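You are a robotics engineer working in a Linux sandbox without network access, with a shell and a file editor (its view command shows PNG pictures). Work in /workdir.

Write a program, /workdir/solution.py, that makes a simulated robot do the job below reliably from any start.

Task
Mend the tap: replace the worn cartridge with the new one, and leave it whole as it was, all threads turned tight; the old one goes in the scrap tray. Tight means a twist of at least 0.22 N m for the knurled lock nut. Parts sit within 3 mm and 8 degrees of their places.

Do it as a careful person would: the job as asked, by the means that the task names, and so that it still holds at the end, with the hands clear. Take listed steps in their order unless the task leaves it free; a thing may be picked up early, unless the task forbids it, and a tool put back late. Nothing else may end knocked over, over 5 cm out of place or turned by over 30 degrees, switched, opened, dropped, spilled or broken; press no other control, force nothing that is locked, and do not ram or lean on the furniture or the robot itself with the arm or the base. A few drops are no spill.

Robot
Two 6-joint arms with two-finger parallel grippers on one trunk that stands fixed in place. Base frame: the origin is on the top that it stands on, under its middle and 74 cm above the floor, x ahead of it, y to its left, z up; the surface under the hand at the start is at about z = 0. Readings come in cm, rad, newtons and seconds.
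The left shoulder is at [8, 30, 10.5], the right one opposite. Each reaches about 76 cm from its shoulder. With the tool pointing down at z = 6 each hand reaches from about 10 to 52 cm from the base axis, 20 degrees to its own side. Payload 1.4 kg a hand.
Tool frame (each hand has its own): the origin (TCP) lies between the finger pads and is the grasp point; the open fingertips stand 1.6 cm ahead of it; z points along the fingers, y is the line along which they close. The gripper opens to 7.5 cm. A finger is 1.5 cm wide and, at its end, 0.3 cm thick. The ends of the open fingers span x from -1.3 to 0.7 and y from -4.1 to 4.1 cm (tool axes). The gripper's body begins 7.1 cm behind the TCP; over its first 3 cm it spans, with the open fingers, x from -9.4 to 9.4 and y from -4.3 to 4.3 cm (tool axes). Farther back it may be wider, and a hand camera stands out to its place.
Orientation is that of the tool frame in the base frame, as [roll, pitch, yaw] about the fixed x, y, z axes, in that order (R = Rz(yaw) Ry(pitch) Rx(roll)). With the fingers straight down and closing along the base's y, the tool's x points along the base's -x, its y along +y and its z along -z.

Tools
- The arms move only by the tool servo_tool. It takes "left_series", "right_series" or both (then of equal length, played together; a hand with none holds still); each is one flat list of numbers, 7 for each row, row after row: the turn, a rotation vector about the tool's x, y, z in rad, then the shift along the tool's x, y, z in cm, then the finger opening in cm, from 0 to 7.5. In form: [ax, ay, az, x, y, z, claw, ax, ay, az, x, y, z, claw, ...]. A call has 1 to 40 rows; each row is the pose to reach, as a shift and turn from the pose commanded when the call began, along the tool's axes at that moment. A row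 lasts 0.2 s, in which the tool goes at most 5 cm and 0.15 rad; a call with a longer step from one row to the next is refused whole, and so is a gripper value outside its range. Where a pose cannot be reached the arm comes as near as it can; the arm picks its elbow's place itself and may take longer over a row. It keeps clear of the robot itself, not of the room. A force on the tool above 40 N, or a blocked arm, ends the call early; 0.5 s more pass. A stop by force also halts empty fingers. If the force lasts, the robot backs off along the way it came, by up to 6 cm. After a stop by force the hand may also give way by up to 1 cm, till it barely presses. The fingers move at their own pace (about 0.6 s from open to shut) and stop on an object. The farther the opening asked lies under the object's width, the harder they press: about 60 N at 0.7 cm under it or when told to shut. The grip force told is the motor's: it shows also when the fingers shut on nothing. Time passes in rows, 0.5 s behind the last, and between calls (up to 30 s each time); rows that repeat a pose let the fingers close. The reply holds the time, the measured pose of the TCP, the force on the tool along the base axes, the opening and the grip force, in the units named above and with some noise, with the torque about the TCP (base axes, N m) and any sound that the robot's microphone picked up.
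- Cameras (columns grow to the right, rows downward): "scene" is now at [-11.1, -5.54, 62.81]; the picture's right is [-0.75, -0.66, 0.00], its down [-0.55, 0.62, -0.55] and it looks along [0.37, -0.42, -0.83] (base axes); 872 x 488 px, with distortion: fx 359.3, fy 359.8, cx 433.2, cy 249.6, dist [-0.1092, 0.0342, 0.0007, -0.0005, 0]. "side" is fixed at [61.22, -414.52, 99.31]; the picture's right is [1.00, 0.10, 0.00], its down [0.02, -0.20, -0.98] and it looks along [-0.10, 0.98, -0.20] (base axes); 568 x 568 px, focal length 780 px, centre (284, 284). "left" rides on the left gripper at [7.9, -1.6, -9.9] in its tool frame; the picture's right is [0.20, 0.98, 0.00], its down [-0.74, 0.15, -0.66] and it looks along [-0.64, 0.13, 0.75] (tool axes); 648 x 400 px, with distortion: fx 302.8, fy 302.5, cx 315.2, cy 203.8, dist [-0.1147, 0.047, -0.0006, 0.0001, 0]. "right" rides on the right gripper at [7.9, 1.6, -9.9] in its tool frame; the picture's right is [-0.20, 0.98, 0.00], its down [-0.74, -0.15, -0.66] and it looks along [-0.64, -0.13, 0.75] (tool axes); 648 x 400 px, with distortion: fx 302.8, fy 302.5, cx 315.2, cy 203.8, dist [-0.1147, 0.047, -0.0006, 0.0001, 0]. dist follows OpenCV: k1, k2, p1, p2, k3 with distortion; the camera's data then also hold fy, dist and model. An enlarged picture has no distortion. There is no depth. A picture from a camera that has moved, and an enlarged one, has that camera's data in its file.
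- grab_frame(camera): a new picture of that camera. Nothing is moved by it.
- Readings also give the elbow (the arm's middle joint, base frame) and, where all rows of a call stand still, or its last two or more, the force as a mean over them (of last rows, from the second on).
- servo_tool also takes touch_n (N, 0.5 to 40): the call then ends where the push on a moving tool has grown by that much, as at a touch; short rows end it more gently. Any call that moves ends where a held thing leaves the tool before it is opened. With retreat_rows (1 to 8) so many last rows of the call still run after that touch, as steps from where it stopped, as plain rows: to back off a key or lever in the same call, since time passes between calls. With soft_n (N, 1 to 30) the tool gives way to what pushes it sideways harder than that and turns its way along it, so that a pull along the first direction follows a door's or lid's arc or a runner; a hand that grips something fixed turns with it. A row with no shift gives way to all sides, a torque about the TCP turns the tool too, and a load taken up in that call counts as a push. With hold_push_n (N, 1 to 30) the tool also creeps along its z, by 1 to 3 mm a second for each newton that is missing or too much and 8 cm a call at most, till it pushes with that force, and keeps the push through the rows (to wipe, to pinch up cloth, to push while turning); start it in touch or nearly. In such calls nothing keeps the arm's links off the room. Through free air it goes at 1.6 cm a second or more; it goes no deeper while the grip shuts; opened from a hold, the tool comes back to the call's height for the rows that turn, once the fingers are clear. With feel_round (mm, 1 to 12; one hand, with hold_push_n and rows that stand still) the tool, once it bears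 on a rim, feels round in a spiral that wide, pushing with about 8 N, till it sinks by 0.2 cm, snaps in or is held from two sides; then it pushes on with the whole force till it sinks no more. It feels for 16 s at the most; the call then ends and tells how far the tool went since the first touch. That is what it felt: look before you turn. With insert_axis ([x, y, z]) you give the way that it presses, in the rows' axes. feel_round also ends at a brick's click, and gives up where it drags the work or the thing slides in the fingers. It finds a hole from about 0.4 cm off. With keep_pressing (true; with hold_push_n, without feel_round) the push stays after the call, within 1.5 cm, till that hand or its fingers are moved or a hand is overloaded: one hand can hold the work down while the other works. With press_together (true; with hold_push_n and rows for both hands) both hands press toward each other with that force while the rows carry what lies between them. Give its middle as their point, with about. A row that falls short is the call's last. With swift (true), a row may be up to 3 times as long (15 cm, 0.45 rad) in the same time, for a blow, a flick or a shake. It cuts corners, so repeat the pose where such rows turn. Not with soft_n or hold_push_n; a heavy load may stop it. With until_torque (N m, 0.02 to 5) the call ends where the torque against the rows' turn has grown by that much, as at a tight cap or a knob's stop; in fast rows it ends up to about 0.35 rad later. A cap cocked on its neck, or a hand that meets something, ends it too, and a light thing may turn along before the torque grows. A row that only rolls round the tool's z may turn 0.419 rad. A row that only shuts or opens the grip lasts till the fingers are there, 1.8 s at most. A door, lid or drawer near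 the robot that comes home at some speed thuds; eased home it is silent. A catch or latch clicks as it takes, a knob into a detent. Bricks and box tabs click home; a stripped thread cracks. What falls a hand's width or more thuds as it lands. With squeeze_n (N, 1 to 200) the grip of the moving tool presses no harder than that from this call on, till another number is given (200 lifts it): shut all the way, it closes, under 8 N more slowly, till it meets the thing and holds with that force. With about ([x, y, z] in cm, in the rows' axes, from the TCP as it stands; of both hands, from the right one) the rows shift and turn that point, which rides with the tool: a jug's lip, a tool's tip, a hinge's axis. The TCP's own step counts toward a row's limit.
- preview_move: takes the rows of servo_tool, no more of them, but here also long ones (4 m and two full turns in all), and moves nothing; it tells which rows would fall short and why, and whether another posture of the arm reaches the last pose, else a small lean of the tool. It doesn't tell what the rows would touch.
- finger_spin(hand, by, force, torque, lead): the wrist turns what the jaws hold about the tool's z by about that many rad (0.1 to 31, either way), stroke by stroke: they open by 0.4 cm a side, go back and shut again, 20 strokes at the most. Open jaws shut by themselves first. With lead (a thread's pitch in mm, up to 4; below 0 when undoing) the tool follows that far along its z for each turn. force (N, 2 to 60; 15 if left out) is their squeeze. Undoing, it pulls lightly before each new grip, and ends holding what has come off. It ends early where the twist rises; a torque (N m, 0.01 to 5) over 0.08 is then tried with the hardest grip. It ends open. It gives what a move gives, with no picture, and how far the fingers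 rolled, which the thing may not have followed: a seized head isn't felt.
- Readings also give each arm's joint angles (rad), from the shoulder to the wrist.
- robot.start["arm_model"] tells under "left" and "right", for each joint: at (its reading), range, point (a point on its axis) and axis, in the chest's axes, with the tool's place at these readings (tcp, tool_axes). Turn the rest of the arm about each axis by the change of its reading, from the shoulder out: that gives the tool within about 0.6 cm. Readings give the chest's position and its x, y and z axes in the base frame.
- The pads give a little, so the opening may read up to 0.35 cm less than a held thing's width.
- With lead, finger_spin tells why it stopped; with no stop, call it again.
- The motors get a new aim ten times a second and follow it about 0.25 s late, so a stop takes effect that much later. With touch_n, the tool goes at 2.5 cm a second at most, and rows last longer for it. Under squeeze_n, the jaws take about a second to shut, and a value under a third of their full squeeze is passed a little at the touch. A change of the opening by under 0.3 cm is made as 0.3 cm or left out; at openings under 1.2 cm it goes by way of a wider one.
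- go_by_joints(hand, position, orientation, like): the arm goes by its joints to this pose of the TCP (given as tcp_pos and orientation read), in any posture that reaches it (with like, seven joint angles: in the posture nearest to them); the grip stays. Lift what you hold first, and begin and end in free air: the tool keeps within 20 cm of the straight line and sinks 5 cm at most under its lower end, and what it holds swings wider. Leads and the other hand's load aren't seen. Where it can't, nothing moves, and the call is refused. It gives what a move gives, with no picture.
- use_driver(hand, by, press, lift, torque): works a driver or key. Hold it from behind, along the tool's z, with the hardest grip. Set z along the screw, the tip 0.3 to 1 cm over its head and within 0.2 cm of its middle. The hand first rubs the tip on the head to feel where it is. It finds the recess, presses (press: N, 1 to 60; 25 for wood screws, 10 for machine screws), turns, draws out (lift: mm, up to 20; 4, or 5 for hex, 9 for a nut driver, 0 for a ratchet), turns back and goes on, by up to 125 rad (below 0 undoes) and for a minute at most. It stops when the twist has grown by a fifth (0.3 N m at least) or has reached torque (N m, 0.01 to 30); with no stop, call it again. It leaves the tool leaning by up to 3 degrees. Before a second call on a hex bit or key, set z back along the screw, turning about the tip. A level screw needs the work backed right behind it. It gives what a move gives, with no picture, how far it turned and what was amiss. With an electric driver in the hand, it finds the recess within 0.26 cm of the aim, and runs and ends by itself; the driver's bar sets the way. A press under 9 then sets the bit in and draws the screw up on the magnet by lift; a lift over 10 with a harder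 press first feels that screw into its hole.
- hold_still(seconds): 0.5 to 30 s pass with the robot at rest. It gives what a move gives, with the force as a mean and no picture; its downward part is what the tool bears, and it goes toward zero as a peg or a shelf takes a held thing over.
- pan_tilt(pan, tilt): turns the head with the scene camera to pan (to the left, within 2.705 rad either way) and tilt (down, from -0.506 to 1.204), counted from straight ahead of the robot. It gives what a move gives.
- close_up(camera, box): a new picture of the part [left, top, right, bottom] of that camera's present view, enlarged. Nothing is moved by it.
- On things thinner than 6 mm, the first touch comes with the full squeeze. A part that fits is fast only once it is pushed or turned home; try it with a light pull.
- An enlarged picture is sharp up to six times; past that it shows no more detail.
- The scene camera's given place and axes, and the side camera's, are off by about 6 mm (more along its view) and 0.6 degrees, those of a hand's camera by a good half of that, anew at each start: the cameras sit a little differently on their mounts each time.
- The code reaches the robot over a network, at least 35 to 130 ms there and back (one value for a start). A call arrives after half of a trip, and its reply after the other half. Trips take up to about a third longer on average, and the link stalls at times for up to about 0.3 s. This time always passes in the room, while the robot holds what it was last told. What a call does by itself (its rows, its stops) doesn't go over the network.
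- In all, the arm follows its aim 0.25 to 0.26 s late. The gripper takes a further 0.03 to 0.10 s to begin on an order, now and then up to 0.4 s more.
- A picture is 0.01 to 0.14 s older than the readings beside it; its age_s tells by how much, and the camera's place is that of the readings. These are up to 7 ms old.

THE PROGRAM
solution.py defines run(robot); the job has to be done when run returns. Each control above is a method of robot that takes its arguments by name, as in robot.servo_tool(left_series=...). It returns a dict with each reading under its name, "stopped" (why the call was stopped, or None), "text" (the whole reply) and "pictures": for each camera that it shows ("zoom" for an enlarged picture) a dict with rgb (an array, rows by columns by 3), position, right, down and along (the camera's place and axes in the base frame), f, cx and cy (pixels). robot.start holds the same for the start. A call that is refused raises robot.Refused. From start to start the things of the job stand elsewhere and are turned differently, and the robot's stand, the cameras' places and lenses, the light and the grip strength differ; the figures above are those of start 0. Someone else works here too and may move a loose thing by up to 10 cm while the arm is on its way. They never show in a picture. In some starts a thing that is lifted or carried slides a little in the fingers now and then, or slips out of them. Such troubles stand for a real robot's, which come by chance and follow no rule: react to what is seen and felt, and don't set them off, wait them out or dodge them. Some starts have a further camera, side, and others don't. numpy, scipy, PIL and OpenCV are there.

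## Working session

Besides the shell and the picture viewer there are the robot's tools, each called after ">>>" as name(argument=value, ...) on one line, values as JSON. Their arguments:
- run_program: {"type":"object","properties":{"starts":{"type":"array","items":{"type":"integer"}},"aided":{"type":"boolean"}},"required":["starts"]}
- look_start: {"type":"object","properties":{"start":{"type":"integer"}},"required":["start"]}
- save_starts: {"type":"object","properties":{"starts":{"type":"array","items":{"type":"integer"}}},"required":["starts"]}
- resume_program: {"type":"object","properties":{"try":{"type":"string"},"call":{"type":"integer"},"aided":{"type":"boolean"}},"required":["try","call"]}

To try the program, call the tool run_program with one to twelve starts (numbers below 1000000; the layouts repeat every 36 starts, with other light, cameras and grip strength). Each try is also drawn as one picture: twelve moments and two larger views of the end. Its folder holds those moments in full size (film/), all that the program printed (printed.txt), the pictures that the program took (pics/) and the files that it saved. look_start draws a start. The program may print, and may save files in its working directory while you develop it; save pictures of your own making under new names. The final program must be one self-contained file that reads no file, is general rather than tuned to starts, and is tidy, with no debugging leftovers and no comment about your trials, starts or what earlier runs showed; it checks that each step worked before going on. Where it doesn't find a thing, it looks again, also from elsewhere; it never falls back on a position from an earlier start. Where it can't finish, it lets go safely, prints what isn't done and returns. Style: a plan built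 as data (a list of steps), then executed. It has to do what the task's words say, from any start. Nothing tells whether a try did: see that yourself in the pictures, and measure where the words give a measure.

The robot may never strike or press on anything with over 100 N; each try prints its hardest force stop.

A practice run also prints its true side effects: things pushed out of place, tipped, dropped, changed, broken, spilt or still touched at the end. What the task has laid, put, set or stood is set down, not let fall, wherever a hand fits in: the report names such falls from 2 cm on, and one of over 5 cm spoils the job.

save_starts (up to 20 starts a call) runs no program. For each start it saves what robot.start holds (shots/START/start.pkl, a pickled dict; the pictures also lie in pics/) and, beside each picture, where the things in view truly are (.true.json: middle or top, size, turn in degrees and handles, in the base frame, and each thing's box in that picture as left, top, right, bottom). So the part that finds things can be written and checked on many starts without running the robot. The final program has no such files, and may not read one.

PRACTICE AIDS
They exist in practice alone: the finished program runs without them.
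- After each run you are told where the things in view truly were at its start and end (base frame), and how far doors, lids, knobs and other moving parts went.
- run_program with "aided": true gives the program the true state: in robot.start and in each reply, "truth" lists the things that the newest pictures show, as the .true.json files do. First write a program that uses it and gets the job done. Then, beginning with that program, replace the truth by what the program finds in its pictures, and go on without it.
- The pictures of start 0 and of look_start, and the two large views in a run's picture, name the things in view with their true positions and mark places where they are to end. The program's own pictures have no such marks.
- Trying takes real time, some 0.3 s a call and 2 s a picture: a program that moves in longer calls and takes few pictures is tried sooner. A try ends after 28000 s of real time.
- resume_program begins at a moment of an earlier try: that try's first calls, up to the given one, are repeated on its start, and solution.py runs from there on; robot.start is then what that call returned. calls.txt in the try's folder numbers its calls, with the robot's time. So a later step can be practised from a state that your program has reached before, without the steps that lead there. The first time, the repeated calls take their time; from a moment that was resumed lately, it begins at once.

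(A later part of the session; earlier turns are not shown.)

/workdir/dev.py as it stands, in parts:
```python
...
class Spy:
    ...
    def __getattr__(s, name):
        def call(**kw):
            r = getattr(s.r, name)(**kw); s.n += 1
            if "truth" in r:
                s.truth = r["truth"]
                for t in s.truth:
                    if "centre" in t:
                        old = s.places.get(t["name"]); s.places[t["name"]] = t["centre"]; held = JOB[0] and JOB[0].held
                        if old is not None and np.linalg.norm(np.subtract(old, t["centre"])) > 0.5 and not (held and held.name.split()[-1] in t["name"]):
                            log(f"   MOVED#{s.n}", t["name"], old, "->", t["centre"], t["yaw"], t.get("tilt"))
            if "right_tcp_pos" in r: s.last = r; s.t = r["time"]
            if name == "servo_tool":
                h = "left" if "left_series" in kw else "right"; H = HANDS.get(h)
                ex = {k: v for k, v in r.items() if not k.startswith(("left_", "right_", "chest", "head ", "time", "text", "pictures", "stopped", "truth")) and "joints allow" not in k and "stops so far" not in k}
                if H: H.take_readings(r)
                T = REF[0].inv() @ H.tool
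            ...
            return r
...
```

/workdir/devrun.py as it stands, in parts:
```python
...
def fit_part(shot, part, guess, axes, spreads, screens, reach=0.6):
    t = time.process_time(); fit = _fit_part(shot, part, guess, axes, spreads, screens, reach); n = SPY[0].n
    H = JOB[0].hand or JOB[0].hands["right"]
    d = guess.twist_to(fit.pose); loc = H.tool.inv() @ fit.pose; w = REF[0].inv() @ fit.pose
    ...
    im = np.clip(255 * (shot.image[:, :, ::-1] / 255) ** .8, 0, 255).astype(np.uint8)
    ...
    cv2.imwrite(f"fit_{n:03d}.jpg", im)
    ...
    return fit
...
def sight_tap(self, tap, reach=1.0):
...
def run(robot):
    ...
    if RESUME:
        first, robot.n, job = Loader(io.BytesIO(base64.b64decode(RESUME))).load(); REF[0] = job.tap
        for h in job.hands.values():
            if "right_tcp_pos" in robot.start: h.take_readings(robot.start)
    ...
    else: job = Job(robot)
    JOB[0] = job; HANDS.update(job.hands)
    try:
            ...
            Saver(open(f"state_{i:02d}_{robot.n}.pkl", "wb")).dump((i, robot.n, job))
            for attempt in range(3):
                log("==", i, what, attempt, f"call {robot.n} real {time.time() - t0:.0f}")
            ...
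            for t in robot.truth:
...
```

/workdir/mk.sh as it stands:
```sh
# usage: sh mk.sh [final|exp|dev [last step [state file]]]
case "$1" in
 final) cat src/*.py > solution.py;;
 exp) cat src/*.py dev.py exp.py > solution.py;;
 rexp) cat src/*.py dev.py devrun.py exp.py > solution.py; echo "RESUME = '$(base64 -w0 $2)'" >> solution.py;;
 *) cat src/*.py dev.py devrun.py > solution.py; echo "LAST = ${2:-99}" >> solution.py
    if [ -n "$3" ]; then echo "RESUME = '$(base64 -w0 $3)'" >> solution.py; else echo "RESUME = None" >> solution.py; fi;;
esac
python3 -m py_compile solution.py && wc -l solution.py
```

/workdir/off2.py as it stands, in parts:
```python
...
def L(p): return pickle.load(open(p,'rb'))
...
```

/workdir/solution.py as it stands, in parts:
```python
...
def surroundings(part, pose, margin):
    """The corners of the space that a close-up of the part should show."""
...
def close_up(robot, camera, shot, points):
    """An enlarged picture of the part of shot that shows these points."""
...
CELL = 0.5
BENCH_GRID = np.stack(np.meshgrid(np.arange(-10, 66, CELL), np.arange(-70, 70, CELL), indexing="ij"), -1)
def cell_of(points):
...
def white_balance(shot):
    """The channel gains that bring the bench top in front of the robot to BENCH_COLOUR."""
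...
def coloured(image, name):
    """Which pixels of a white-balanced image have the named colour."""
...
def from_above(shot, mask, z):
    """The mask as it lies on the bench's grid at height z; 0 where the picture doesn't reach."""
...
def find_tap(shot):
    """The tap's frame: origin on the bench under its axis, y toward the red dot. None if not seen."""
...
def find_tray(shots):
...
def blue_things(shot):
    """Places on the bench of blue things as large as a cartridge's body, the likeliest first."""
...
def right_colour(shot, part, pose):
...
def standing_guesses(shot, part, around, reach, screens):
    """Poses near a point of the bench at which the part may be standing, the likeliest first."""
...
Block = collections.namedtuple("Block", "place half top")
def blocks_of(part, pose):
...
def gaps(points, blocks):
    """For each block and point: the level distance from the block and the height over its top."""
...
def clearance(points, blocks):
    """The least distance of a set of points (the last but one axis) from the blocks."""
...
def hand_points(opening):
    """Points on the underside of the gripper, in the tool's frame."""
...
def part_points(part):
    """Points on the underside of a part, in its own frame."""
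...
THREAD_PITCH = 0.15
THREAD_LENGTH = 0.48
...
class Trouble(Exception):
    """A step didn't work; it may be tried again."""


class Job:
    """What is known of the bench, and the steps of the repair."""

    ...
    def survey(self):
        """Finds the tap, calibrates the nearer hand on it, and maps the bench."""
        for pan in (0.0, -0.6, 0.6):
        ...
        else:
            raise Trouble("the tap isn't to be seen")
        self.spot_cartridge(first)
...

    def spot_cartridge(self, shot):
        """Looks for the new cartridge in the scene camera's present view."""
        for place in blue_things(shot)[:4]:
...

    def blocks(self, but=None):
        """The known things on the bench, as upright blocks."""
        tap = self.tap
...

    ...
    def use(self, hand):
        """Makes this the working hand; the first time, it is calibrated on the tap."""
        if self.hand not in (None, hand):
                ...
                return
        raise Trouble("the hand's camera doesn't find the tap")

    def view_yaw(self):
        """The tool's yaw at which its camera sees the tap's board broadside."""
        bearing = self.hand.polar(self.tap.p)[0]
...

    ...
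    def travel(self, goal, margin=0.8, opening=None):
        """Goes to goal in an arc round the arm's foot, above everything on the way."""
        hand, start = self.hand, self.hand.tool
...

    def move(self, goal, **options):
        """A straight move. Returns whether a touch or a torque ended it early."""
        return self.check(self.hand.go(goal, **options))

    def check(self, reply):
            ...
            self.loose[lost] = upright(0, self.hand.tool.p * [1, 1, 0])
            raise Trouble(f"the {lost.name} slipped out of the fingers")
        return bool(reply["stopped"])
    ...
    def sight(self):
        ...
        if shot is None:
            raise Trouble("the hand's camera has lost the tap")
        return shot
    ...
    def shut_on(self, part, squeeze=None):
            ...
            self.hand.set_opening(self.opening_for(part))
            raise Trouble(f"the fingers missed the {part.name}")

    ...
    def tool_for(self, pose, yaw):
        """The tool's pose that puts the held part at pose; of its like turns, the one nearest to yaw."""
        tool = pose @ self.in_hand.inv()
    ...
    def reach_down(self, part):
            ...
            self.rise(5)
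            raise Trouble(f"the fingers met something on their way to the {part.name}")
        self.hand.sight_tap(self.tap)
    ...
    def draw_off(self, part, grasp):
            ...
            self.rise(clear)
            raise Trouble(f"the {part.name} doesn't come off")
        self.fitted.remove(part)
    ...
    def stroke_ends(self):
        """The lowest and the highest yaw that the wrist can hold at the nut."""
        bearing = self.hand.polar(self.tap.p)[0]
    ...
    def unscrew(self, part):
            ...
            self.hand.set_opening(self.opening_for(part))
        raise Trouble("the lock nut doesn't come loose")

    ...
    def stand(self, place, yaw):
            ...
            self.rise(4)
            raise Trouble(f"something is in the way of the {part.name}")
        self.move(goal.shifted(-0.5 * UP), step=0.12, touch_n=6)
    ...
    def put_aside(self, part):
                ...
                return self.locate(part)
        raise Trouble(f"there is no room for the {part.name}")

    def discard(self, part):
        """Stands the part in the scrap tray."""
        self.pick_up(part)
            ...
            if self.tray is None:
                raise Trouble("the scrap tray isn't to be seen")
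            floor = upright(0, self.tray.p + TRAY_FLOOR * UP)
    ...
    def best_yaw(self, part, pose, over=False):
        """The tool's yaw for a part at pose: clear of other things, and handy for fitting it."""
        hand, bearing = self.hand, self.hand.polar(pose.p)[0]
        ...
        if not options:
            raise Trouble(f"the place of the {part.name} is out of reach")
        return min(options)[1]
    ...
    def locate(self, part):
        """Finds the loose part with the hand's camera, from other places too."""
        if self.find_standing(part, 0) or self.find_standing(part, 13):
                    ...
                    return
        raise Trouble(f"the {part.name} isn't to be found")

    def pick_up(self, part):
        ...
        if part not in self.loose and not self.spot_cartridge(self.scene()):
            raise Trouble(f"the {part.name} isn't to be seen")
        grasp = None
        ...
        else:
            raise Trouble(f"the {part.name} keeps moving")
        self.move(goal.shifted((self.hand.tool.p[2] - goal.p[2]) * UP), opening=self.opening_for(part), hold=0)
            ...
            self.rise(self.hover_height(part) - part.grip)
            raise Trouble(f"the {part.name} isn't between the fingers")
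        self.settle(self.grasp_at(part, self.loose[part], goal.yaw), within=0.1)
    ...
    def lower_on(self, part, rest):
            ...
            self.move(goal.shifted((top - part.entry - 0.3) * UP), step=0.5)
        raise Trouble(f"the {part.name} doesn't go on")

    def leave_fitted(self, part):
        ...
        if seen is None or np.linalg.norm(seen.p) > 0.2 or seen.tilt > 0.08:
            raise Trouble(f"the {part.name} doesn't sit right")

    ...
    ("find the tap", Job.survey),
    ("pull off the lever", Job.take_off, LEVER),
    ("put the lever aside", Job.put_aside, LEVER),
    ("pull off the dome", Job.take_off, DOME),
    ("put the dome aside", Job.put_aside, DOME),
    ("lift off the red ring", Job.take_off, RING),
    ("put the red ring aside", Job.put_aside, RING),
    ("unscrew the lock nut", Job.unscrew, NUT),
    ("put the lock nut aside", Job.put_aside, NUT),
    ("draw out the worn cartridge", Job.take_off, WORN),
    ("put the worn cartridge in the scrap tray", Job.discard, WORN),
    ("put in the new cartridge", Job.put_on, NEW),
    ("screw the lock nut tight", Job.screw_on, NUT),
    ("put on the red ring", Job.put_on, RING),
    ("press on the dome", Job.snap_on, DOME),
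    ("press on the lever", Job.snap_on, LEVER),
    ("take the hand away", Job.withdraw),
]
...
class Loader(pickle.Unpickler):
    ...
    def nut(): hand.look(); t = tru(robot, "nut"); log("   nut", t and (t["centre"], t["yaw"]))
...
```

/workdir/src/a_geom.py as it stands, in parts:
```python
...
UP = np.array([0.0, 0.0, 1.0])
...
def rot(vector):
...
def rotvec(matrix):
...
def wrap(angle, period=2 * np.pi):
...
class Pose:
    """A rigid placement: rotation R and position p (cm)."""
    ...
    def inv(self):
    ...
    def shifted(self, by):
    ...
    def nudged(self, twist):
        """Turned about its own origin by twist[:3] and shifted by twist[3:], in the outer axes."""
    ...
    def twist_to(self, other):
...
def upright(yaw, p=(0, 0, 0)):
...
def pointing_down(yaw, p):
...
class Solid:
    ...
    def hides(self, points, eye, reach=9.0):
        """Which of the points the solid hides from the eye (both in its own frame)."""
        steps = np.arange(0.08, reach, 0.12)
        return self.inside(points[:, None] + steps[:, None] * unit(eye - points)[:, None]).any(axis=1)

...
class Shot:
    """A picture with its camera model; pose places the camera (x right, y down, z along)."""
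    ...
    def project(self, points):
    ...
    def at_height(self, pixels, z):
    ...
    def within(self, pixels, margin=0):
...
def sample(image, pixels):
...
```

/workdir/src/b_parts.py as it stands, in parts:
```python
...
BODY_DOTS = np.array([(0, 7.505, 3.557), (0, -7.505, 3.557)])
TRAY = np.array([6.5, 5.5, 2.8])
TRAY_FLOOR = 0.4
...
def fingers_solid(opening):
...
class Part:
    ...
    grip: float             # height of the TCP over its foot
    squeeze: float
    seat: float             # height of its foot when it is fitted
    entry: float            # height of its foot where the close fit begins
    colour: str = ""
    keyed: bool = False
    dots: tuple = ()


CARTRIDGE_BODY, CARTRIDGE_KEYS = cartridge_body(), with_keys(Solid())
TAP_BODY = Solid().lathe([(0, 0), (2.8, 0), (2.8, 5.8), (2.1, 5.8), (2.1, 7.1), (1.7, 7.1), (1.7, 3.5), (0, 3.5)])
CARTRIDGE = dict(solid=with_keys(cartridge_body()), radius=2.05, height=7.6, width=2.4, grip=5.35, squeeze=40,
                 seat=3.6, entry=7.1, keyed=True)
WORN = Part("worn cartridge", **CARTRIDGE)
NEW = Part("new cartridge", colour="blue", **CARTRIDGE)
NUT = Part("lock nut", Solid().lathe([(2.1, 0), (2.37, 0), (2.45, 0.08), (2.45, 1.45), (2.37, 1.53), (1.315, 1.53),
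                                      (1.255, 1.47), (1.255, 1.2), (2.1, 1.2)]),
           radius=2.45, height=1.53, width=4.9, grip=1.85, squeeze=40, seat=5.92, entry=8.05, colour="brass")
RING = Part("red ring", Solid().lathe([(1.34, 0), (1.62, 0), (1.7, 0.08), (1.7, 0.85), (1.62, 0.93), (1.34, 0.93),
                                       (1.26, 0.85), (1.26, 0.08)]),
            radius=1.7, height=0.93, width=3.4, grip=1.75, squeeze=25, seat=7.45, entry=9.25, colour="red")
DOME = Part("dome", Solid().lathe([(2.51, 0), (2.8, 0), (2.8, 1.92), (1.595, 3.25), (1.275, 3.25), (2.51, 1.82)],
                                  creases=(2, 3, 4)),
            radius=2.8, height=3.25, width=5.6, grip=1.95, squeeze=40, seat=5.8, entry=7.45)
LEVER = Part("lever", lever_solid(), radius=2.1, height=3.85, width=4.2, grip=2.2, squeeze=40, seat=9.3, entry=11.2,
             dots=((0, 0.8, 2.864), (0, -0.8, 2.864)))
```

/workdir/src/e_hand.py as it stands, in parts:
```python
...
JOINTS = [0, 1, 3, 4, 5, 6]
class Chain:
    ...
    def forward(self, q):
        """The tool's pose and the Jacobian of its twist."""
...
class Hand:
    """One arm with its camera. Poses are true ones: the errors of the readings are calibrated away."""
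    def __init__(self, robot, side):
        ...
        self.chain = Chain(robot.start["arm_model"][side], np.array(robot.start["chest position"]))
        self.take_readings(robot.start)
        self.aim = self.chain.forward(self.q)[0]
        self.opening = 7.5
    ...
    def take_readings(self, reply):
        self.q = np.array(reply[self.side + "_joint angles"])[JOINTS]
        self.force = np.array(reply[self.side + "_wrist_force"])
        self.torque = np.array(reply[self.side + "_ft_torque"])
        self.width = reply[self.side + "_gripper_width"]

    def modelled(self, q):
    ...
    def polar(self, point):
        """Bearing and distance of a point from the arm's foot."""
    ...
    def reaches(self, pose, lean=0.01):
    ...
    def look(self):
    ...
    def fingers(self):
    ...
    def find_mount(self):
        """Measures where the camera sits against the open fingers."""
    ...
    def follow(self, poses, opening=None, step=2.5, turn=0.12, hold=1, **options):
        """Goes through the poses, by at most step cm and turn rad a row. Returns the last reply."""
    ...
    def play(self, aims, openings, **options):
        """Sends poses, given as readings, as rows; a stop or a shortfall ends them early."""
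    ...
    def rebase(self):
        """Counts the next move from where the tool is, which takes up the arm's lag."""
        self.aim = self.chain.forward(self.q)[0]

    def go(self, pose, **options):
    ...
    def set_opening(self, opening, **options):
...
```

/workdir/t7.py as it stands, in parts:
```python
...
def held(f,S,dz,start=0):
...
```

View /workdir/view/a.png

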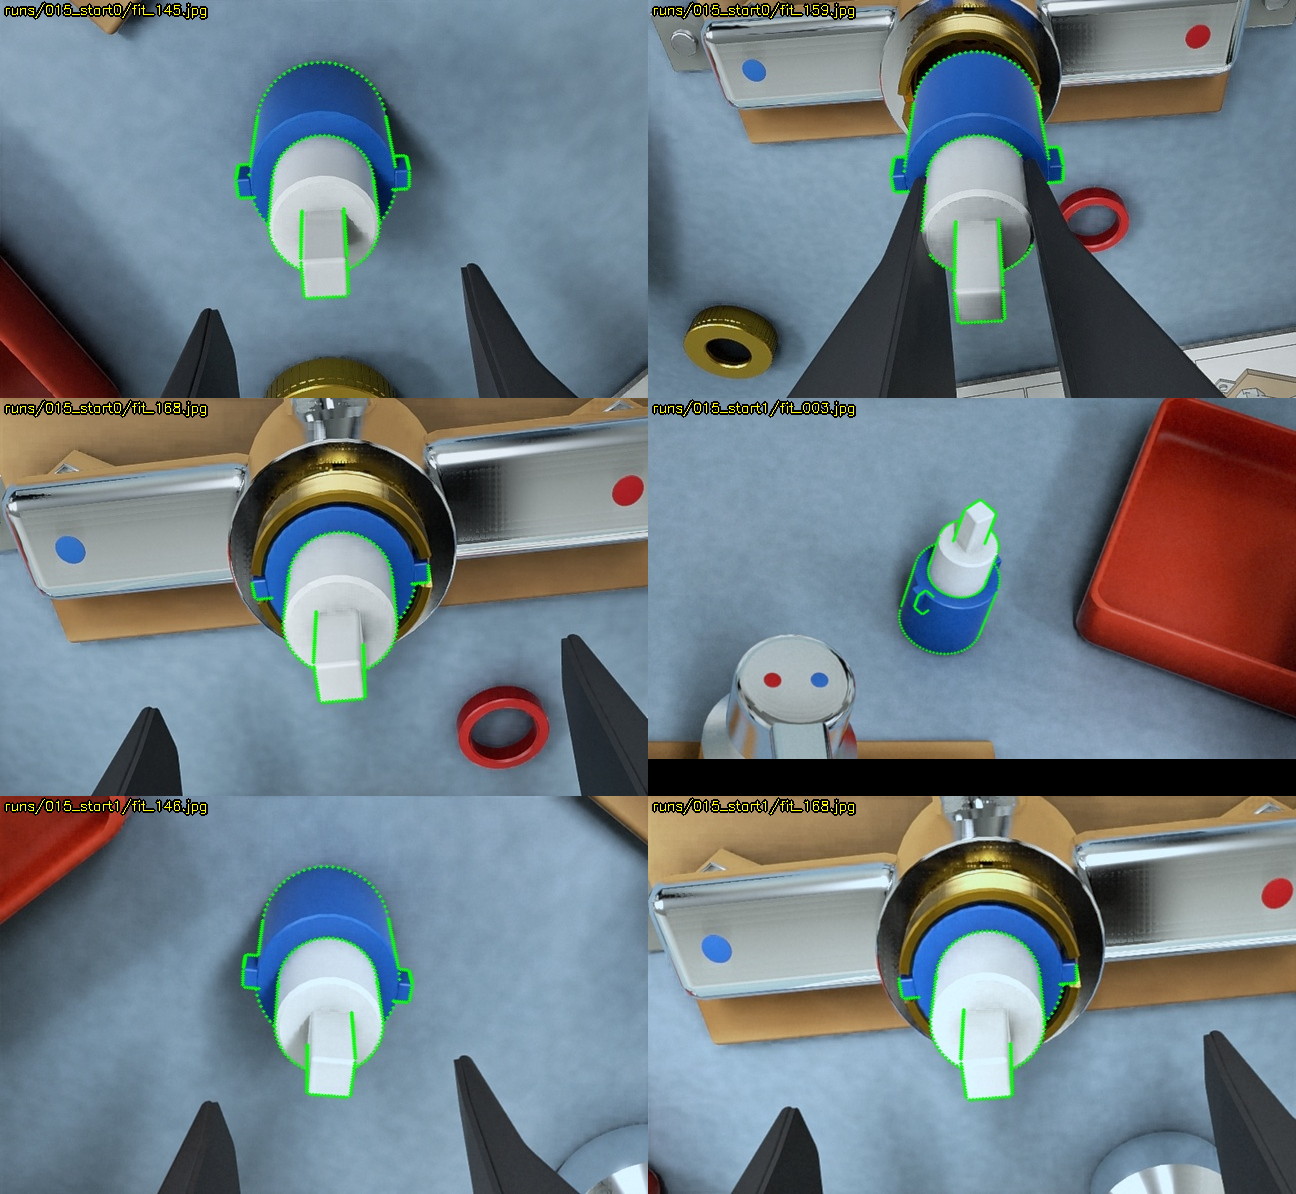

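```bash
cd /workdir; cp -r src src_v1; python3 - <<'E'
def sub(f,a,b):
    s=open(f).read(); assert s.count(a)==1,(f,a,s.count(a)); open(f,'w').write(s.replace(a,b))
sub('src/e_hand.py','''        self.q = np.array(reply[self.side + "_joint angles"])[JOINTS]
''','''        """Keeps a reply's readings; the coarse joint angles are refined by the tool's pose."""
        q = np.array(reply[self.side + "_joint angles"])[JOINTS]
        read = Pose(Rotation.from_euler("xyz", reply[self.side + "_orientation"]).as_matrix(),
                    reply[self.side + "_tcp_pos"])
        tool, jacobian = self.chain.forward(q)
        self.q = q + np.linalg.lstsq(jacobian, tool.twist_to(read), rcond=None)[0]
''')
sub('src/e_hand.py','''        self.force = np.array(reply[self.side + "_wrist_force"])
        self.torque = np.array(reply[self.side + "_ft_torque"])
        self.width = reply[self.side + "_gripper_width"]
''','''        self.twist = reply[self.side + "_ft_torque"][2]
        self.width = reply[self.side + "_gripper_width"]
        self.heard += str(reply.get("heard", ""))
''')
sub('src/e_hand.py','''        self.take_readings(robot.start)
''','''        self.heard = ""
        self.take_readings(robot.start)
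''')
sub('src/e_hand.py','''        """Counts the next move from where the tool is, which takes up the arm's lag."""
        self.aim = self.chain.forward(self.q)[0]
''','''        """Counts the next move from where the tool is."""
        self.aim = self.chain.forward(self.q)[0]

    def take_up_lag(self):
        """Lets the next move make up for most of what the tool trails its aim by."""
        lag = self.aim.twist_to(self.chain.forward(self.q)[0])
        self.aim = self.aim.nudged(0.7 * lag * np.repeat([np.linalg.norm(lag[:3]) > 0.018, 1], 3))
''')
sub('src/b_parts.py','''    keyed: bool = False
    dots: tuple = ()
''','''    keyed: bool = False
    dots: tuple = ()

    @property
    def clear(self):
        """The height of its foot at which it is just free of the tap."""
        return BODY_TOP if self.keyed else STEM_TOP

    @property
    def opening(self):
        return min(self.width + 2.0, 7.5)
''')
sub('src/b_parts.py','TRAY = np.array','BODY_TOP, STEM_TOP = 7.1, 11.2\nTHREAD_PITCH, THREAD_LENGTH = 0.15, 0.48\nTRAY = np.array')
s=open('src/b_parts.py').read()
s=s.replace("    squeeze: float\n","").replace(" squeeze=40,\n","\n").replace(" squeeze=40,","").replace(" squeeze=25,","").replace("entry=7.1,","entry=BODY_TOP,").replace("entry=11.2,","entry=STEM_TOP,")
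open('src/b_parts.py','w').write(s)
E
cat > src/f_job.py <<'E'


# ---------------------------------------------------------------- the job

SQUEEZE = 45
TIGHT = 0.6                 # N m as read; the wrist's own friction makes up about 0.15 of it
CARRY_HEIGHT = 8.6
REACH = 43
STANDING = [0.02, 0.02, 0.3, 2, 2, 1]
IN_FINGERS = [0.015, 0.1, 0.3, 0.5, 0.05, 0.5]
ON_TAP = [0.06, 0.06, 0.2, 0.2, 0.15, 0.4]


class Trouble(Exception):
    """A step didn't work; it may be tried again."""


class Job:
    """What is known of the bench, and the steps of the repair."""

    def __init__(self, robot):
        self.robot = robot
        self.hands = [Hand(robot, side) for side in ("left", "right")]
        self.homes = {hand: hand.tool for hand in self.hands}
        self.hand = self.fitter = self.tap = self.tray = self.scene_gain = None
        self.fitted = {part: part.seat for part in (WORN, NUT, RING, DOME, LEVER)}
        self.loose = {}
        self.held = self.in_hand = None
        self.bare = np.zeros(BENCH_GRID.shape[:2], bool)
        self.low = self.bare.copy()
        self.clutter = np.zeros((0, 3))

    # Knowing the bench

    def scene(self):
        picture = self.robot.grab_frame(camera="scene")["pictures"]["scene"]
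        if self.scene_gain is None:
            self.scene_gain = white_balance(Shot(picture))
        return Shot(picture, self.scene_gain)

    def scene_views(self):
        """Pictures of the scene camera, with the head turned this way and that and the arm elsewhere."""
        for again in (False, True):
            if again and self.hand:
                self.withdraw()
            for pan in (0.0, -0.6, 0.6):
                self.robot.pan_tilt(pan=pan, tilt=1.05)
                yield self.scene()

    def survey(self):
        """Finds the tap, calibrates the nearer hand on it, and maps the bench."""
        for first in self.scene_views():
            self.tap = find_tap(first)
            if self.tap:
                break
        else:
            raise Trouble("the tap isn't to be seen")
        self.spot_cartridge(first)
        self.fitter = min(self.hands, key=lambda hand: hand.polar(self.tap.p)[1])
        self.use(self.fitter)
        shots = [first, self.scene()]
        self.tray = find_tray(shots)
        if NEW not in self.loose:
            self.spot_cartridge(shots[1])
        for shot in shots:
            self.bare |= from_above(shot, coloured(shot.image, "bench"), 0) > 0.5
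        ground = np.dstack([BENCH_GRID, np.zeros(self.bare.shape)])
        for height in np.arange(0, 14, 1.5):
            beside, above = gaps(ground + (first.pose.p - ground) * height / first.pose.p[2], self.blocks())
            self.low |= ((beside < 2) & (above < 1.5)).any(axis=0)

    def spot_cartridge(self, shot):
        """Looks for the new cartridge in the scene camera's present view."""
        for place in blue_things(shot)[:4]:
            zoom = close_up(self.robot, "scene", shot, surroundings(NEW, upright(0, place), 3))
            fit = fit_part(zoom, NEW, upright(0, place), np.eye(3), STANDING, [], reach=1.6)
            if fit.support > 0.45 and right_colour(zoom, NEW, fit.pose):
                self.loose[NEW] = upright(fit.pose.yaw, zoom.at_height(zoom.project(fit.pose.p), 0)[0])
                return True
        return False

    def blocks(self, but=None):
        """The known things on the bench, as upright blocks."""
        tap = self.tap
        blocks = [Block(tap, (4.6, 12.4), 1.0), Block(tap, (2.0, 9.2), 3.8), Block(tap, (2.8, 2.8), BODY_TOP),
                  Block(tap @ upright(0, (-4, 0, 0)), (3.0, 1.3), 4.5)]
        if self.tray:
            blocks.append(Block(self.tray, (6.8, 6.5), TRAY[2]))
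        placed = {part: self.on_axis(height) for part, height in self.fitted.items()} | self.loose
        return blocks + [block for part, pose in placed.items() if part is not but for block in blocks_of(part, pose)]

    def robot_blocks(self):
        """The head's pole, the arms' feet and the idle hand."""
        posts = [(0, 0)] + [hand.chain.points[0, :2] for hand in self.hands]
        return ([Block(upright(0, (*post, 0)), (5, 5), 40) for post in posts]
                + [Block(upright(hand.tool.yaw, hand.tool.p), (10, 7), 40) for hand in self.hands if hand is not self.hand])

    def on_axis(self, height):
        return self.tap.shifted(height * UP)

    def see_clutter(self, shot, around, part, pose):
        """Notes the points round a place that aren't bare bench in the hand's picture, the part aside."""
        near = np.linalg.norm(BENCH_GRID - around[:2], axis=-1) < 6.0
        ground = np.c_[BENCH_GRID[near], np.full(near.sum(), around[2])]
        pixels = shot.project(ground)
        taken = shot.within(pixels, 2) & ~coloured(sample(shot.image, pixels), "bench")
        for place, solid in (self.hand.fingers(), (pose, part.solid)):
            for side in ((1, 0, 0), (-1, 0, 0), (0, 1, 0), (0, -1, 0), (0, 0, 0)):
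                points = place.inv() @ (ground[taken] + 0.8 * np.array(side))
                taken[taken] = ~solid.hides(points, place.inv() @ shot.pose.p, reach=28)
        self.clutter = ground[taken]

    # Moving about

    def use(self, hand):
        """Makes this the working hand; the first time, it is calibrated on the tap."""
        if self.hand not in (None, hand):
            self.withdraw()
        self.hand = hand
        bearing, distance = hand.polar(self.tap.p)
        middle = self.tap.p - max(distance - 29, 0) * rot(bearing * UP)[:, 0]
        for turn, beyond in ((0, 4.5), (0.6, 2), (-0.6, 0), (0, -2.5), (0.3, 4.5), (-0.3, 2)):
            if len(hand.views) >= 3:
                return
            yaw = self.view_yaw() + turn
            self.travel(pointing_down(yaw, middle + rot(yaw * UP) @ (beyond, 0, 16.5)), margin=1.2, opening=7.5)
            if hand.mount_seen or hand.find_mount():
                hand.sight_tap(self.tap, 1.5 if hand.views else 4.5)
        if len(hand.views) < 2:
            raise Trouble("the hand's camera doesn't find the tap")

    def hand_for(self, point, preferred):
        """The preferred hand if it reaches the point, else the nearer one."""
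        return min(self.hands, key=lambda hand: (hand is not preferred or hand.polar(point)[1] > REACH, hand.polar(point)[1]))

    def view_yaw(self):
        """The tool's yaw at which its camera sees the tap's board broadside."""
        bearing = self.hand.polar(self.tap.p)[0]
        return bearing + 0.9 * wrap(self.tap.yaw - bearing, np.pi)

    def load_points(self):
        points = hand_points(self.hand.width)
        return np.vstack([points, self.in_hand @ part_points(self.held)]) if self.held else points

    def travel(self, goal, margin=0.9, opening=None):
        """Goes to goal in an arc round the arm's foot, above everything on the way."""
        hand, start = self.hand, self.hand.tool
        ends = []
        for pose in (start, goal):
            bearing, distance = hand.polar(pose.p)
            lean = rotvec(pose.R @ pointing_down(pose.yaw, pose.p).R.T)
            ends.append(np.r_[bearing, distance, wrap(pose.yaw - bearing), lean])
        foot = start.p[:2] - ends[0][1] * rot(ends[0][0] * UP)[:2, 0]
        way = np.linalg.norm(goal.p[:2] - start.p[:2]) + 9 * abs(ends[1][2] - ends[0][2])
        points, path, heights = self.load_points(), [], []
        for bearing, distance, swivel, *lean in np.linspace(*ends, int(way / 1.2) + 2):
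            pose = pointing_down(bearing + swivel, (*(foot + distance * rot(bearing * UP)[:2, 0]), 0))
            path.append(pose.nudged(np.r_[lean, 0, 0, 0]))
            beside, above = gaps(path[-1] @ points, self.blocks())
            floor = CARRY_HEIGHT - (path[-1] @ points)[:, 2].min() if way > 3 else min(start.p[2], goal.p[2])
            heights.append(max(floor, margin - above[beside < 1.6].min(initial=99)))
        heights = np.maximum(heights, np.linspace(start.p[2], goal.p[2], len(path)))
        heights = maximum_filter1d(heights, 3)
        heights = np.minimum(np.maximum.accumulate(heights), np.maximum.accumulate(heights[::-1])[::-1])
        poses = [pose.shifted(z * UP) for pose, z in zip(path, heights)] + [goal]
        if self.check(hand.follow(poses, opening, turn=0.14)):
            raise Trouble("the hand met something on its way")

    def move(self, goal, **options):
        """A straight move. Returns whether a touch or a torque ended it early."""
        return self.check(self.hand.go(goal, **options))

    def check(self, reply):
        if self.held and not self.grips(self.held):
            lost, self.held = self.held, None
            self.loose[lost] = upright((self.hand.tool @ self.in_hand).yaw, self.hand.tool.p * [1, 1, 0])
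            raise Trouble(f"the {lost.name} slipped out of the fingers")
        return bool(reply["stopped"])

    def sink(self, goal, heights, touch=11):
        """Lowers the tool by stages to these heights over goal. Returns whether it met nothing.

        The joints' friction sets the tool off to one side as it sinks; each stage steers against that."""
        for height in heights:
            self.hand.take_up_lag()
            if self.move(goal.shifted(height * UP), step=0.4, touch_n=touch, hold=0):
                return False
        return True

    def rise_to(self, height):
        tool = self.hand.tool
        self.move(tool.shifted(max(height - tool.p[2], 0) * UP), step=0.8)

    def sight(self):
        shot = self.hand.sight_tap(self.tap) or self.hand.sight_tap(self.tap, 3)
        if shot is None:
            raise Trouble("the hand's camera has lost the tap")
        return shot

    def withdraw(self):
        self.travel(self.homes[self.hand], opening=None if self.held else 7.5)

    # Gripping

    @staticmethod
    def grasp_at(part, pose, yaw):
        return pointing_down(yaw, pose.p + part.grip * UP)

    def grips(self, part):
        return -0.55 < self.hand.width - part.width < 0.3

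    def shut_on(self, part, squeeze=SQUEEZE):
        self.hand.set_opening(0.0, squeeze_n=squeeze)
        if not self.grips(part):
            self.hand.set_opening(part.opening)
            raise Trouble(f"the fingers missed the {part.name}")

    def hold(self, part, pose):
        self.held, self.in_hand = part, self.hand.tool.inv() @ pose
        self.loose.pop(part, None)
        self.fitted.pop(part, None)

    def held_pose(self):
        return self.hand.tool @ self.in_hand

    def let_go(self):
        part, self.held = self.held, None
        self.hand.set_opening(part.opening)

    def close_fit(self, shot, part, guesses, axes, spreads, screens=()):
        """Fits the part in a close-up, from one guess after another till one of them is borne out."""
        zoom = self.hand.zoom(shot, np.vstack([surroundings(part, guess, 0.7) for guess in guesses]))
        fits = []
        for guess in guesses:
            fits.append(fit_part(zoom, part, guess, axes, spreads, [self.hand.fingers(), *screens], 0.7))
            if fits[-1].support > 0.7:
                break
        return max(fits, key=lambda fit: fit.support)

    def measure_held(self, shot=None):
        """Measures how the held part sits between the fingers. Returns whether it sits about straight."""
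        shot = shot or self.hand.look()
        tool = self.hand.tool
        centred = Pose(self.in_hand.R, self.in_hand.p * [1, 0, 1])
        guesses = [tool @ Pose(rot((0, pitch, 0)), UP) @ Pose(p=-UP) @ centred for pitch in (0, 0.15, -0.15, 0.35, -0.35)]
        fit = self.close_fit(shot, self.held, guesses, tool.R, IN_FINGERS)
        if fit.support < 0.4:
            return False
        self.in_hand = tool.inv() @ fit.pose
        return -self.in_hand.R[2, 2] > np.cos(0.13)

    def tool_for(self, pose, yaw):
        """The tool's pose that puts the held part at pose; of its like turns, the one nearest to yaw."""
        spare = wrap(yaw - (pose @ self.in_hand.inv()).yaw)
        spare = 0.0 if self.held is LEVER else spare - wrap(spare, np.pi) if self.held.keyed else spare
        return pose @ upright(spare) @ self.in_hand.inv()

    def fetch(self, part, hand=None):
        """Gets the part into a hand's fingers from wherever it is, by way of the other hand if need be."""
        if self.held is not part:
            if part in self.loose and np.linalg.norm(self.loose[part].p - self.tap.p) < 4:
                self.on_tap(part)
            if part in self.fitted:
                self.take_off(part)
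            else:
                self.pick_up(part, hand or self.hand)
        if hand not in (None, self.hand):
            self.put_aside(part, hand)
            self.pick_up(part, hand)

    # Taking parts off the tap

    def over_tap(self, opening):
        self.use(self.fitter)
        top = max([STEM_TOP] + [height + part.height for part, height in self.fitted.items()])
        self.travel(pointing_down(self.view_yaw(), self.tap.p + (top + 2.5) * UP), opening=opening)
        return self.sight()

    def on_tap(self, part):
        """Looks whether the part is on the tap, notes its height, and returns how it lies against its seat."""
        self.loose.pop(part, None)
        self.fitted.setdefault(part, part.seat)
        screens = [(self.tap, TAP_BODY)] if part.keyed else [(self.on_axis(NEW.seat), CARTRIDGE_BODY)] * (part is not LEVER)
        guesses = [self.on_axis(height) for height in np.arange(part.seat, part.entry + 0.5, 0.9)]
        fit = self.close_fit(self.over_tap(7.5), part, guesses, self.tap.R, ON_TAP, screens)
        if fit.support < 0.55:
            del self.fitted[part]
            self.loose[part] = self.tap
            return None
        self.fitted[part] = max(fit.pose.p[2], part.seat)
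        return self.on_axis(part.seat).inv() @ fit.pose

    def take_off(self, part):
        """Grips the part on the tap and lifts it clear; the nut is unscrewed first."""
        if part not in self.fitted:
            return
        self.over_tap(part.opening)
        grasp = self.grasp_at(part, self.on_axis(self.fitted[part]), self.view_yaw())
        if not self.sink(grasp, (self.hand.tool.p[2] - grasp.p[2] - 1, 1.0, 0.4, 0.0)):
            self.rise_to(STEM_TOP + 2.5)
            raise Trouble(f"the fingers met something on their way to the {part.name}")
        if part is NUT:
            grasp = self.unscrew()
        else:
            self.shut_on(part)
        lift = part.clear + 1.0 - self.fitted[part]
        self.hold(part, self.on_axis(self.fitted[part]))
        if self.move(grasp.shifted(0.9 * UP), step=0.15, hold=0) or self.move(grasp.shifted(lift * UP), step=0.5, touch_n=20):
            self.leave_on_tap()
            raise Trouble(f"the {part.name} doesn't come off")

    def stroke_ends(self):
        """The lowest and the highest yaw that the wrist can hold at the nut."""
        yaws = [yaw for yaw in self.hand.polar(self.tap.p)[0] + np.arange(-2.3, 2.3, 0.05)
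                if self.hand.reaches(self.grasp_at(NUT, self.on_axis(NUT.seat), yaw))]
        return min(yaws) + 0.1, max(yaws) - 0.1

    def wrist_yaw(self):
        bearing = self.hand.polar(self.tap.p)[0]
        return bearing + wrap(self.hand.tool.yaw - bearing)

    def roll(self, end, rise=0.0, **options):
        """Turns the tool about the nut's axis to the yaw end, rising by rise cm on the way."""
        start = self.wrist_yaw()
        poses = [self.grasp_at(NUT, self.on_axis(self.fitted[NUT] + rise * t), start + t * (end - start))
                 for t in np.linspace(0, 1, int(abs(end - start) / 0.25) + 2)]
        return self.check(self.hand.follow(poses, **{"turn": 0.14, "hold": 0, **options}))

    def regrip_nut(self, yaw, squeeze):
        self.hand.set_opening(NUT.opening)
        self.roll(yaw, turn=0.25, swift=True)
        self.shut_on(NUT, squeeze)

    def unscrew(self):
        """Turns the nut, stroke by stroke, till a light pull lifts it. Returns the grasp."""
        low, high = self.stroke_ends()
        free = NUT.seat + THREAD_LENGTH
        for _ in range(12):
            self.regrip_nut(low, SQUEEZE)
            rise = min((high - low) / (2 * np.pi) * THREAD_PITCH, max(free + 0.03 - self.fitted[NUT], 0))
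            self.roll(high, rise)
            self.fitted[NUT] += rise
            grasp, before = self.grasp_at(NUT, self.on_axis(self.fitted[NUT]), high), self.hand.tool.p[2]
            if self.fitted[NUT] > free - 0.05:
                self.move(grasp.shifted(0.7 * UP), step=0.15, touch_n=12)
                risen = self.hand.tool.p[2] - before
                if risen > 0.35:
                    self.fitted[NUT] += risen
                    return grasp.shifted(risen * UP)
        self.hand.set_opening(NUT.opening)
        raise Trouble("the lock nut doesn't come loose")

    # Putting parts down

    def free_spots(self, part, hands):
        """Poses of the tool for standing the held part on bare bench within the hands' reach, the best first."""
        ground = np.c_[BENCH_GRID[::3, ::3].reshape(-1, 2), np.zeros(BENCH_GRID[::3, ::3].size // 2)]
        room = distance_transform_edt(self.bare) * CELL
        headroom = distance_transform_edt(self.bare | self.low) * CELL
        ground = np.array([point for point in ground[room[cell_of(ground)] > part.radius + 1.5]
                           if all(17 < hand.polar(point)[1] < 40 for hand in hands)]).reshape(-1, 3)
        own, gripper = self.in_hand @ part_points(part), hand_points(part.opening)
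        spots = []
        for point in ground:
            bearing, distance = self.hand.polar(point)
            swivels = np.array([0.0, -0.6, 0.6, -1.2, 1.2])
            tools = [pointing_down(bearing + swivel, point + part.grip * UP) for swivel in swivels]
            parts, grippers = (np.array([tool @ points for tool in tools]) for points in (own, gripper))
            gap = np.min([clearance(parts, self.blocks()) - 1.5, room[cell_of(parts)].min(axis=1) - 0.5,
                          clearance(grippers, self.blocks() + self.robot_blocks()),
                          headroom[cell_of(grippers)].min(axis=1) + 1], axis=0)
            cost = (np.linalg.norm(point - self.tap.p) + 2 * abs(swivels) + 5 * np.maximum(3.5 - gap, 0)
                    + 1.5 * max(distance - 33, 0))
            spots += [(c, tool) for c, tool, g in zip(cost, tools, gap) if g > 1.2]
        return [tool for _, tool in sorted(spots, key=lambda spot: spot[0])]

    def stand(self, point, yaw):
        """Lowers the held part onto the surface at point till it bears, lets go and rises."""
        part = self.held
        goal = self.tool_for(upright(self.held_pose().yaw - self.hand.tool.yaw + yaw, point), yaw)
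        if self.in_hand.R[2, 2] > -np.cos(0.3):
            goal = pointing_down(yaw, goal.p)
        if self.move(goal.shifted(1.7 * UP), step=0.5, touch_n=11, hold=0):
            self.rise_to(CARRY_HEIGHT + part.grip)
            raise Trouble(f"something is in the way of the {part.name}")
        for _ in range(4):
            before = self.hand.tool.p[2]
            self.move(goal.shifted(-1.2 * UP), step=0.15, touch_n=6, hold=0)
            if self.hand.tool.p[2] > before - 0.2:
                break
        pose = self.held_pose()
        self.loose[part] = upright(pose.yaw, pose.p)
        self.let_go()
        self.rise_to(self.hover(part, yaw).p[2])

    def hover(self, part, yaw):
        return pointing_down(yaw, self.loose[part].p + max(part.height + 2.8, 7.5) * UP)

    def put_aside(self, part, taker=None):
        """Stands the part on a free spot of the bench, within the taker's reach too."""
        self.fetch(part)
        for _ in range(5):
            spot = next((tool for tool in self.free_spots(part, {self.hand, taker or self.fitter})
                         if self.hand.reaches(tool)), None)
            if spot is None:
                break
            point = spot.p * [1, 1, 0]
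            self.travel(spot.shifted(CARRY_HEIGHT * UP))
            shot = self.hand.look()
            self.measure_held(shot)
            self.see_clutter(shot, point, part, self.held_pose())
            near = self.clutter[np.linalg.norm(self.clutter - point, axis=1) < 5]
            if len(near) * CELL ** 2 < 3 and np.linalg.norm(self.hand.tool.p[:2] - point[:2]) < 1.5:
                self.stand(point, spot.yaw)
                return self.locate(part)
            self.bare[cell_of(np.vstack([near, point]))] = False
        raise Trouble(f"there is no room for the {part.name}")

    def discard(self, part):
        """Stands the part in the scrap tray."""
        for _ in range(4):
            self.tray = self.tray or next(filter(None, (find_tray([shot]) for shot in self.scene_views())), None)
            if self.tray is None:
                raise Trouble("the scrap tray isn't to be seen")
            self.fetch(part, self.hand_for(self.tray.p, self.hand))
            aim = self.tray.p
            yaw = self.best_yaw(part, upright(0, aim + TRAY_FLOOR * UP))
            self.travel(self.grasp_at(part, upright(0, aim + 5 * UP), yaw))
            shot = self.hand.look()
            self.tray = find_tray([shot])
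            if self.tray and np.linalg.norm(self.tray.p - aim) < 1.8:
                self.measure_held(shot)
                self.stand(self.tray.p + TRAY_FLOOR * UP, yaw)
                self.locate(part)
                if np.all(np.abs(self.tray.inv() @ self.loose[part].p)[:2] < TRAY[:2] - 1.5):
                    return
        raise Trouble(f"the {part.name} doesn't get into the scrap tray")

    # Picking parts up

    def best_yaw(self, part, pose):
        """The tool's yaw for a part at pose: clear of other things, and handy for fitting it."""
        hand, bearing = self.hand, self.hand.polar(pose.p)[0]
        headroom = distance_transform_edt(self.bare | self.low) * CELL
        blocks = self.blocks(but=part) + self.robot_blocks()
        options = []
        for yaw in bearing + np.arange(-1.9, 1.91, 0.1):
            tool = self.grasp_at(part, pose, yaw)
            points = tool @ hand_points(part.opening)
            tips = points[points[:, 2] < pose.p[2] + 3]
            room = np.linalg.norm((tips[:, None] - self.clutter)[..., :2], axis=-1)
            cost = 3 * max(1.5 - clearance(points, blocks), 0) + 3 * np.mean(headroom[cell_of(points)] < 1)
            cost += min(0.15 * np.sum(room < 0.8), 4) + 0.15 * abs(yaw - bearing) + 0.3 * abs(wrap(yaw - hand.tool.yaw))
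            fitting = wrap(self.tap.yaw + yaw - pose.yaw - self.view_yaw(), np.pi if part.keyed else 2 * np.pi)
            cost += abs(fitting) * (3 if part is LEVER else 1.5 if part is NEW else 0.5 * (part in (RING, DOME)))
            if hand.reaches(tool, lean=0.06):
                options.append((cost, yaw))
        if not options:
            raise Trouble(f"the place of the {part.name} is out of reach")
        return min(options)[1]

    def find_standing(self, part, reach):
        """Looks from where the hand is for the part at its last known place, then within reach of that."""
        shot, known = self.hand.look(), self.loose[part]

        def guesses():
            if shot.within(shot.project(known.p), 20):
                yield known
            if reach:
                yield from standing_guesses(shot, part, known.p * [1, 1, 0], reach, [self.hand.fingers()])

        for guess in guesses():
            fit = self.close_fit(shot, part, [guess], np.eye(3), STANDING)
            if fit.support > 0.5 and fit.pose.tilt < 0.12 and right_colour(shot, part, fit.pose):
                self.loose[part] = upright(fit.pose.yaw if part.keyed or part.dots else known.yaw, fit.pose.p)
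                self.see_clutter(shot, fit.pose.p, part, fit.pose)
                return True
        return False

    def locate(self, part):
        """Finds the loose part with the hand's camera, from other places too."""
        if self.find_standing(part, 13):
            return
        known, yaw = self.loose[part].p * [1, 1, 0], self.hand.tool.yaw
        for offset in ((-7, 0, 14), (-4, 9, 14), (-4, -9, 14), (6, 0, 14), (-14, 0, 14)):
            view = pointing_down(yaw, known + rot(yaw * UP) @ offset)
            if self.hand.reaches(view, lean=0.25) and clearance(view @ hand_points(7.5), self.robot_blocks()) > 0:
                self.travel(view, opening=7.5)
                if self.find_standing(part, 20):
                    return
        if not (part is NEW and any(self.spot_cartridge(shot) for shot in self.scene_views())):
            raise Trouble(f"the {part.name} isn't to be found")

    def pick_up(self, part, preferred):
        """Takes the part from the bench."""
        if part not in self.loose and not any(self.spot_cartridge(shot) for shot in self.scene_views()):
            raise Trouble(f"the {part.name} isn't to be seen")
        for _ in range(5):
            self.use(self.hand_for(self.loose[part].p, preferred))
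            self.travel(self.hover(part, self.best_yaw(part, self.loose[part])), opening=part.opening)
            self.locate(part)
            yaw = self.best_yaw(part, self.loose[part])
            if np.linalg.norm(self.hand.tool.twist_to(self.hover(part, yaw)) * [0, 0, 4, 1, 1, 0]) < 1.6:
                break
        else:
            raise Trouble(f"the {part.name} keeps moving")
        grasp = self.grasp_at(part, self.loose[part], yaw)
        self.move(self.hover(part, yaw), opening=part.opening, hold=0)
        if not (self.sink(grasp, (self.hand.tool.p[2] - grasp.p[2] - 1, 1.0)) and self.find_standing(part, 0)):
            self.rise_to(self.hover(part, yaw).p[2])
            raise Trouble(f"the {part.name} isn't between the fingers")
        grasp = self.grasp_at(part, self.loose[part], yaw)
        if not self.sink(grasp, (0.45, 0.05), touch=8) and self.hand.tool.p[2] > grasp.p[2] + 0.35:
            self.rise_to(self.hover(part, yaw).p[2])
            raise Trouble(f"the fingers met something beside the {part.name}")
        self.shut_on(part)
        self.hold(part, self.loose[part])
        self.rise_to(grasp.p[2] + 1.5)
        self.measure_held()

    # Fitting parts

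    def line_up(self):
        """Measures tap and part afresh. Returns the tool's pose at the entry, or None if the part is askew."""
        if self.measure_held(self.sight()):
            return self.tool_for(self.on_axis(self.held.entry), self.view_yaw())

    def lower_on(self, part, rest):
        """Brings the part over the tap and lowers it till it bears, with its foot at about the height rest."""
        above = part.clear - part.entry
        for _ in range(5):
            self.fetch(part, self.fitter)
            goal = self.tool_for(self.on_axis(part.entry), self.view_yaw())
            self.travel(goal.shifted((above + 2.0) * UP))
            self.sink(goal, (above + 1.3,))
            goal = self.line_up()
            if goal and above:
                goal = self.sink(goal, (above + 0.7, above + 0.2, 1.2)) and self.line_up()
            if goal and self.hover_at_entry(goal):
                self.move(goal.shifted((rest - part.entry - 0.4) * UP), step=0.15, touch_n=9, hold=0)
                if self.held_pose().p[2] < rest + 0.25:
                    return
            self.rise_to(part.clear + part.grip + 1.5)
            if goal is None:
                self.put_aside(part)
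        raise Trouble(f"the {part.name} doesn't go on")

    def hover_at_entry(self, goal):
        """Sinks till the part is about to enter, anew if it comes out off the axis."""
        for again in range(4):
            if again:
                self.move(goal.shifted(1.3 * UP), step=0.5, hold=0)
                self.move(goal.shifted(0.8 * UP), step=0.4, hold=0)
            if not self.sink(goal, (0.8, 0.5, 0.25)[bool(again):]):
                return False
            if np.linalg.norm((self.held_pose().p - self.tap.p)[:2]) < 0.08:
                break
        return True

    def leave_on_tap(self):
        self.fitted[self.held] = max(self.held_pose().p[2], self.held.seat)
        self.let_go()

    def confirm(self, part):
        """Rises and checks that the part sits in its place."""
        self.rise_to(max(self.fitted[part] + part.height, STEM_TOP) + 2.5)
        seen = self.on_tap(part)
        if (seen is None or np.linalg.norm(seen.p) > (0.12 if part is NUT else 0.22) or seen.tilt > 0.08
                or (part is LEVER and abs(seen.yaw) > 0.1)):
            raise Trouble(f"the {part.name} doesn't sit right")
        self.fitted[part] = part.seat

    def put_on(self, part):
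        self.lower_on(part, part.seat)
        self.leave_on_tap()
        self.confirm(part)

    def snap_on(self, part):
        """Sets the part on the tap and presses it home, harder if it isn't heard to snap."""
        self.hand.heard = ""
        self.lower_on(part, part.seat + 0.25)
        for push in (20, 26, 32):
            self.hand.rebase()
            self.move(self.hand.tool.shifted(-1.0 * UP), step=0.1, touch_n=push)
            if "snap" in self.hand.heard:
                break
        self.leave_on_tap()
        self.confirm(part)

    def screw_on(self, part):
        """Sets the nut on its thread, runs it down with a light grip and tightens it."""
        self.lower_on(part, part.seat + THREAD_LENGTH)
        self.leave_on_tap()
        self.fitted[part] = part.seat + THREAD_LENGTH
        low, high = self.stroke_ends()
        for _ in range(12):
            self.regrip_nut(high, 15)
            drop = min((high - low) / (2 * np.pi) * THREAD_PITCH, self.fitted[part] - part.seat)
            stopped = self.roll(low, -drop - 0.15, until_torque=0.25)
            self.fitted[part] -= drop * min((high - self.wrist_yaw()) / (high - low), 1)
            if stopped and self.tighten():
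                return self.confirm(part)
        self.hand.set_opening(part.opening)
        raise Trouble("the lock nut doesn't get tight")

    def tighten(self):
        """Twists the nut by small steps till the wrist, standing still, reads the torque for tight."""
        self.regrip_nut(self.hand.polar(self.tap.p)[0], 60)
        start, readings = self.hand.aim, [0.0]
        for step in range(1, 19):
            self.hand.play([start @ upright(0.03 * step)] * 4, [0.0] * 4)
            readings.append(self.hand.twist)
            if min(readings[-2:]) > TIGHT - 0.1 and readings[-1] > TIGHT:
                break
        self.hand.play([self.hand.aim @ upright(-0.06)] * 2, [0.0] * 2)
        self.hand.set_opening(NUT.opening)
        return readings[-1] > TIGHT

    def give_up(self):
        """Sets down what is held and takes the hand away, as far as that can be done."""
        for action, arguments in ((self.put_aside, [self.held]), (self.withdraw, [])):
            try:
                if self.hand and all(arguments):
                    action(*arguments)
            except (Trouble, self.robot.Refused):
                pass


PLAN = [
    ("find the tap", Job.survey),
    ("pull off the lever", Job.take_off, LEVER),
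    ("put the lever aside", Job.put_aside, LEVER),
    ("pull off the dome", Job.take_off, DOME),
    ("put the dome aside", Job.put_aside, DOME),
    ("lift off the red ring", Job.take_off, RING),
    ("put the red ring aside", Job.put_aside, RING),
    ("unscrew the lock nut", Job.take_off, NUT),
    ("put the lock nut aside", Job.put_aside, NUT),
    ("draw out the worn cartridge", Job.take_off, WORN),
    ("put the worn cartridge in the scrap tray", Job.discard, WORN),
    ("put in the new cartridge", Job.put_on, NEW),
    ("screw the lock nut tight", Job.screw_on, NUT),
    ("put on the red ring", Job.put_on, RING),
    ("press on the dome", Job.snap_on, DOME),
    ("press on the lever", Job.snap_on, LEVER),
    ("take the hand away", Job.withdraw),
]
E
sed -i 's/HANDS.update(job.hands)/HANDS.update({h.side: h for h in job.hands})/; s/for h in job.hands.values():/for h in job.hands:/; s/JOB\[0\].hands\["right"\]/JOB[0].hands[1]/; s/for attempt in range(3)/for attempt in range(4)/' devrun.py
sed -i 's/if H: H.take_readings(r)/if H: keep = H.heard; H.take_readings(r); H.heard = keep/' dev.py
python3 - <<'E'
s=open('/workdir/src/a_geom.py').read()
s=s.replace('''        steps = np.arange(0.08, reach, 0.12)
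''','''        steps = np.arange(0.08, reach, 0.12)
''')
open('/workdir/src/a_geom.py','w').write(s)
E
sh mk.sh dev; python3 -m pyflakes solution.py 2>&1 | head; python3 - <<'E'
exec(open('/workdir/off2.py').read())
import time
print(NEW.solid.hides(np.zeros((0,3)),np.ones(3)), fingers_solid(3).hides(np.zeros((0,3)),np.ones(3)))
class R: start=L('/workdir/shots/0/start.pkl')
j=Job(R); h=j.hands[1]; print(h.q, h.tool.p, R.start['right_tcp_pos'])
j.tap=upright(0,(23.5,-10,0)); j.hand=j.fitter=h; j.bare[20:100,30:250]=True; j.held=LEVER; j.in_hand=pointing_down(0,(0,0,2.2)).inv()
t=time.time(); s=j.free_spots(LEVER,{h}); print(len(s),s[0].p,time.time()-t)
t=time.time(); print(j.best_yaw(NEW,upright(0.3,(33,-18,0))),time.time()-t)
E
```

```text
1652 solution.py
python3.13: No module named pyflakes
[] []
[0.004 0.433 1.272 1.429 1.562 0.011] [ 39.93 -29.68  13.07] [39.93, -29.68, 13.07]
371 [ 24.5 -29.5   2.2] 0.6911494731903076
0.4182243295792309 0.06118345260620117
```

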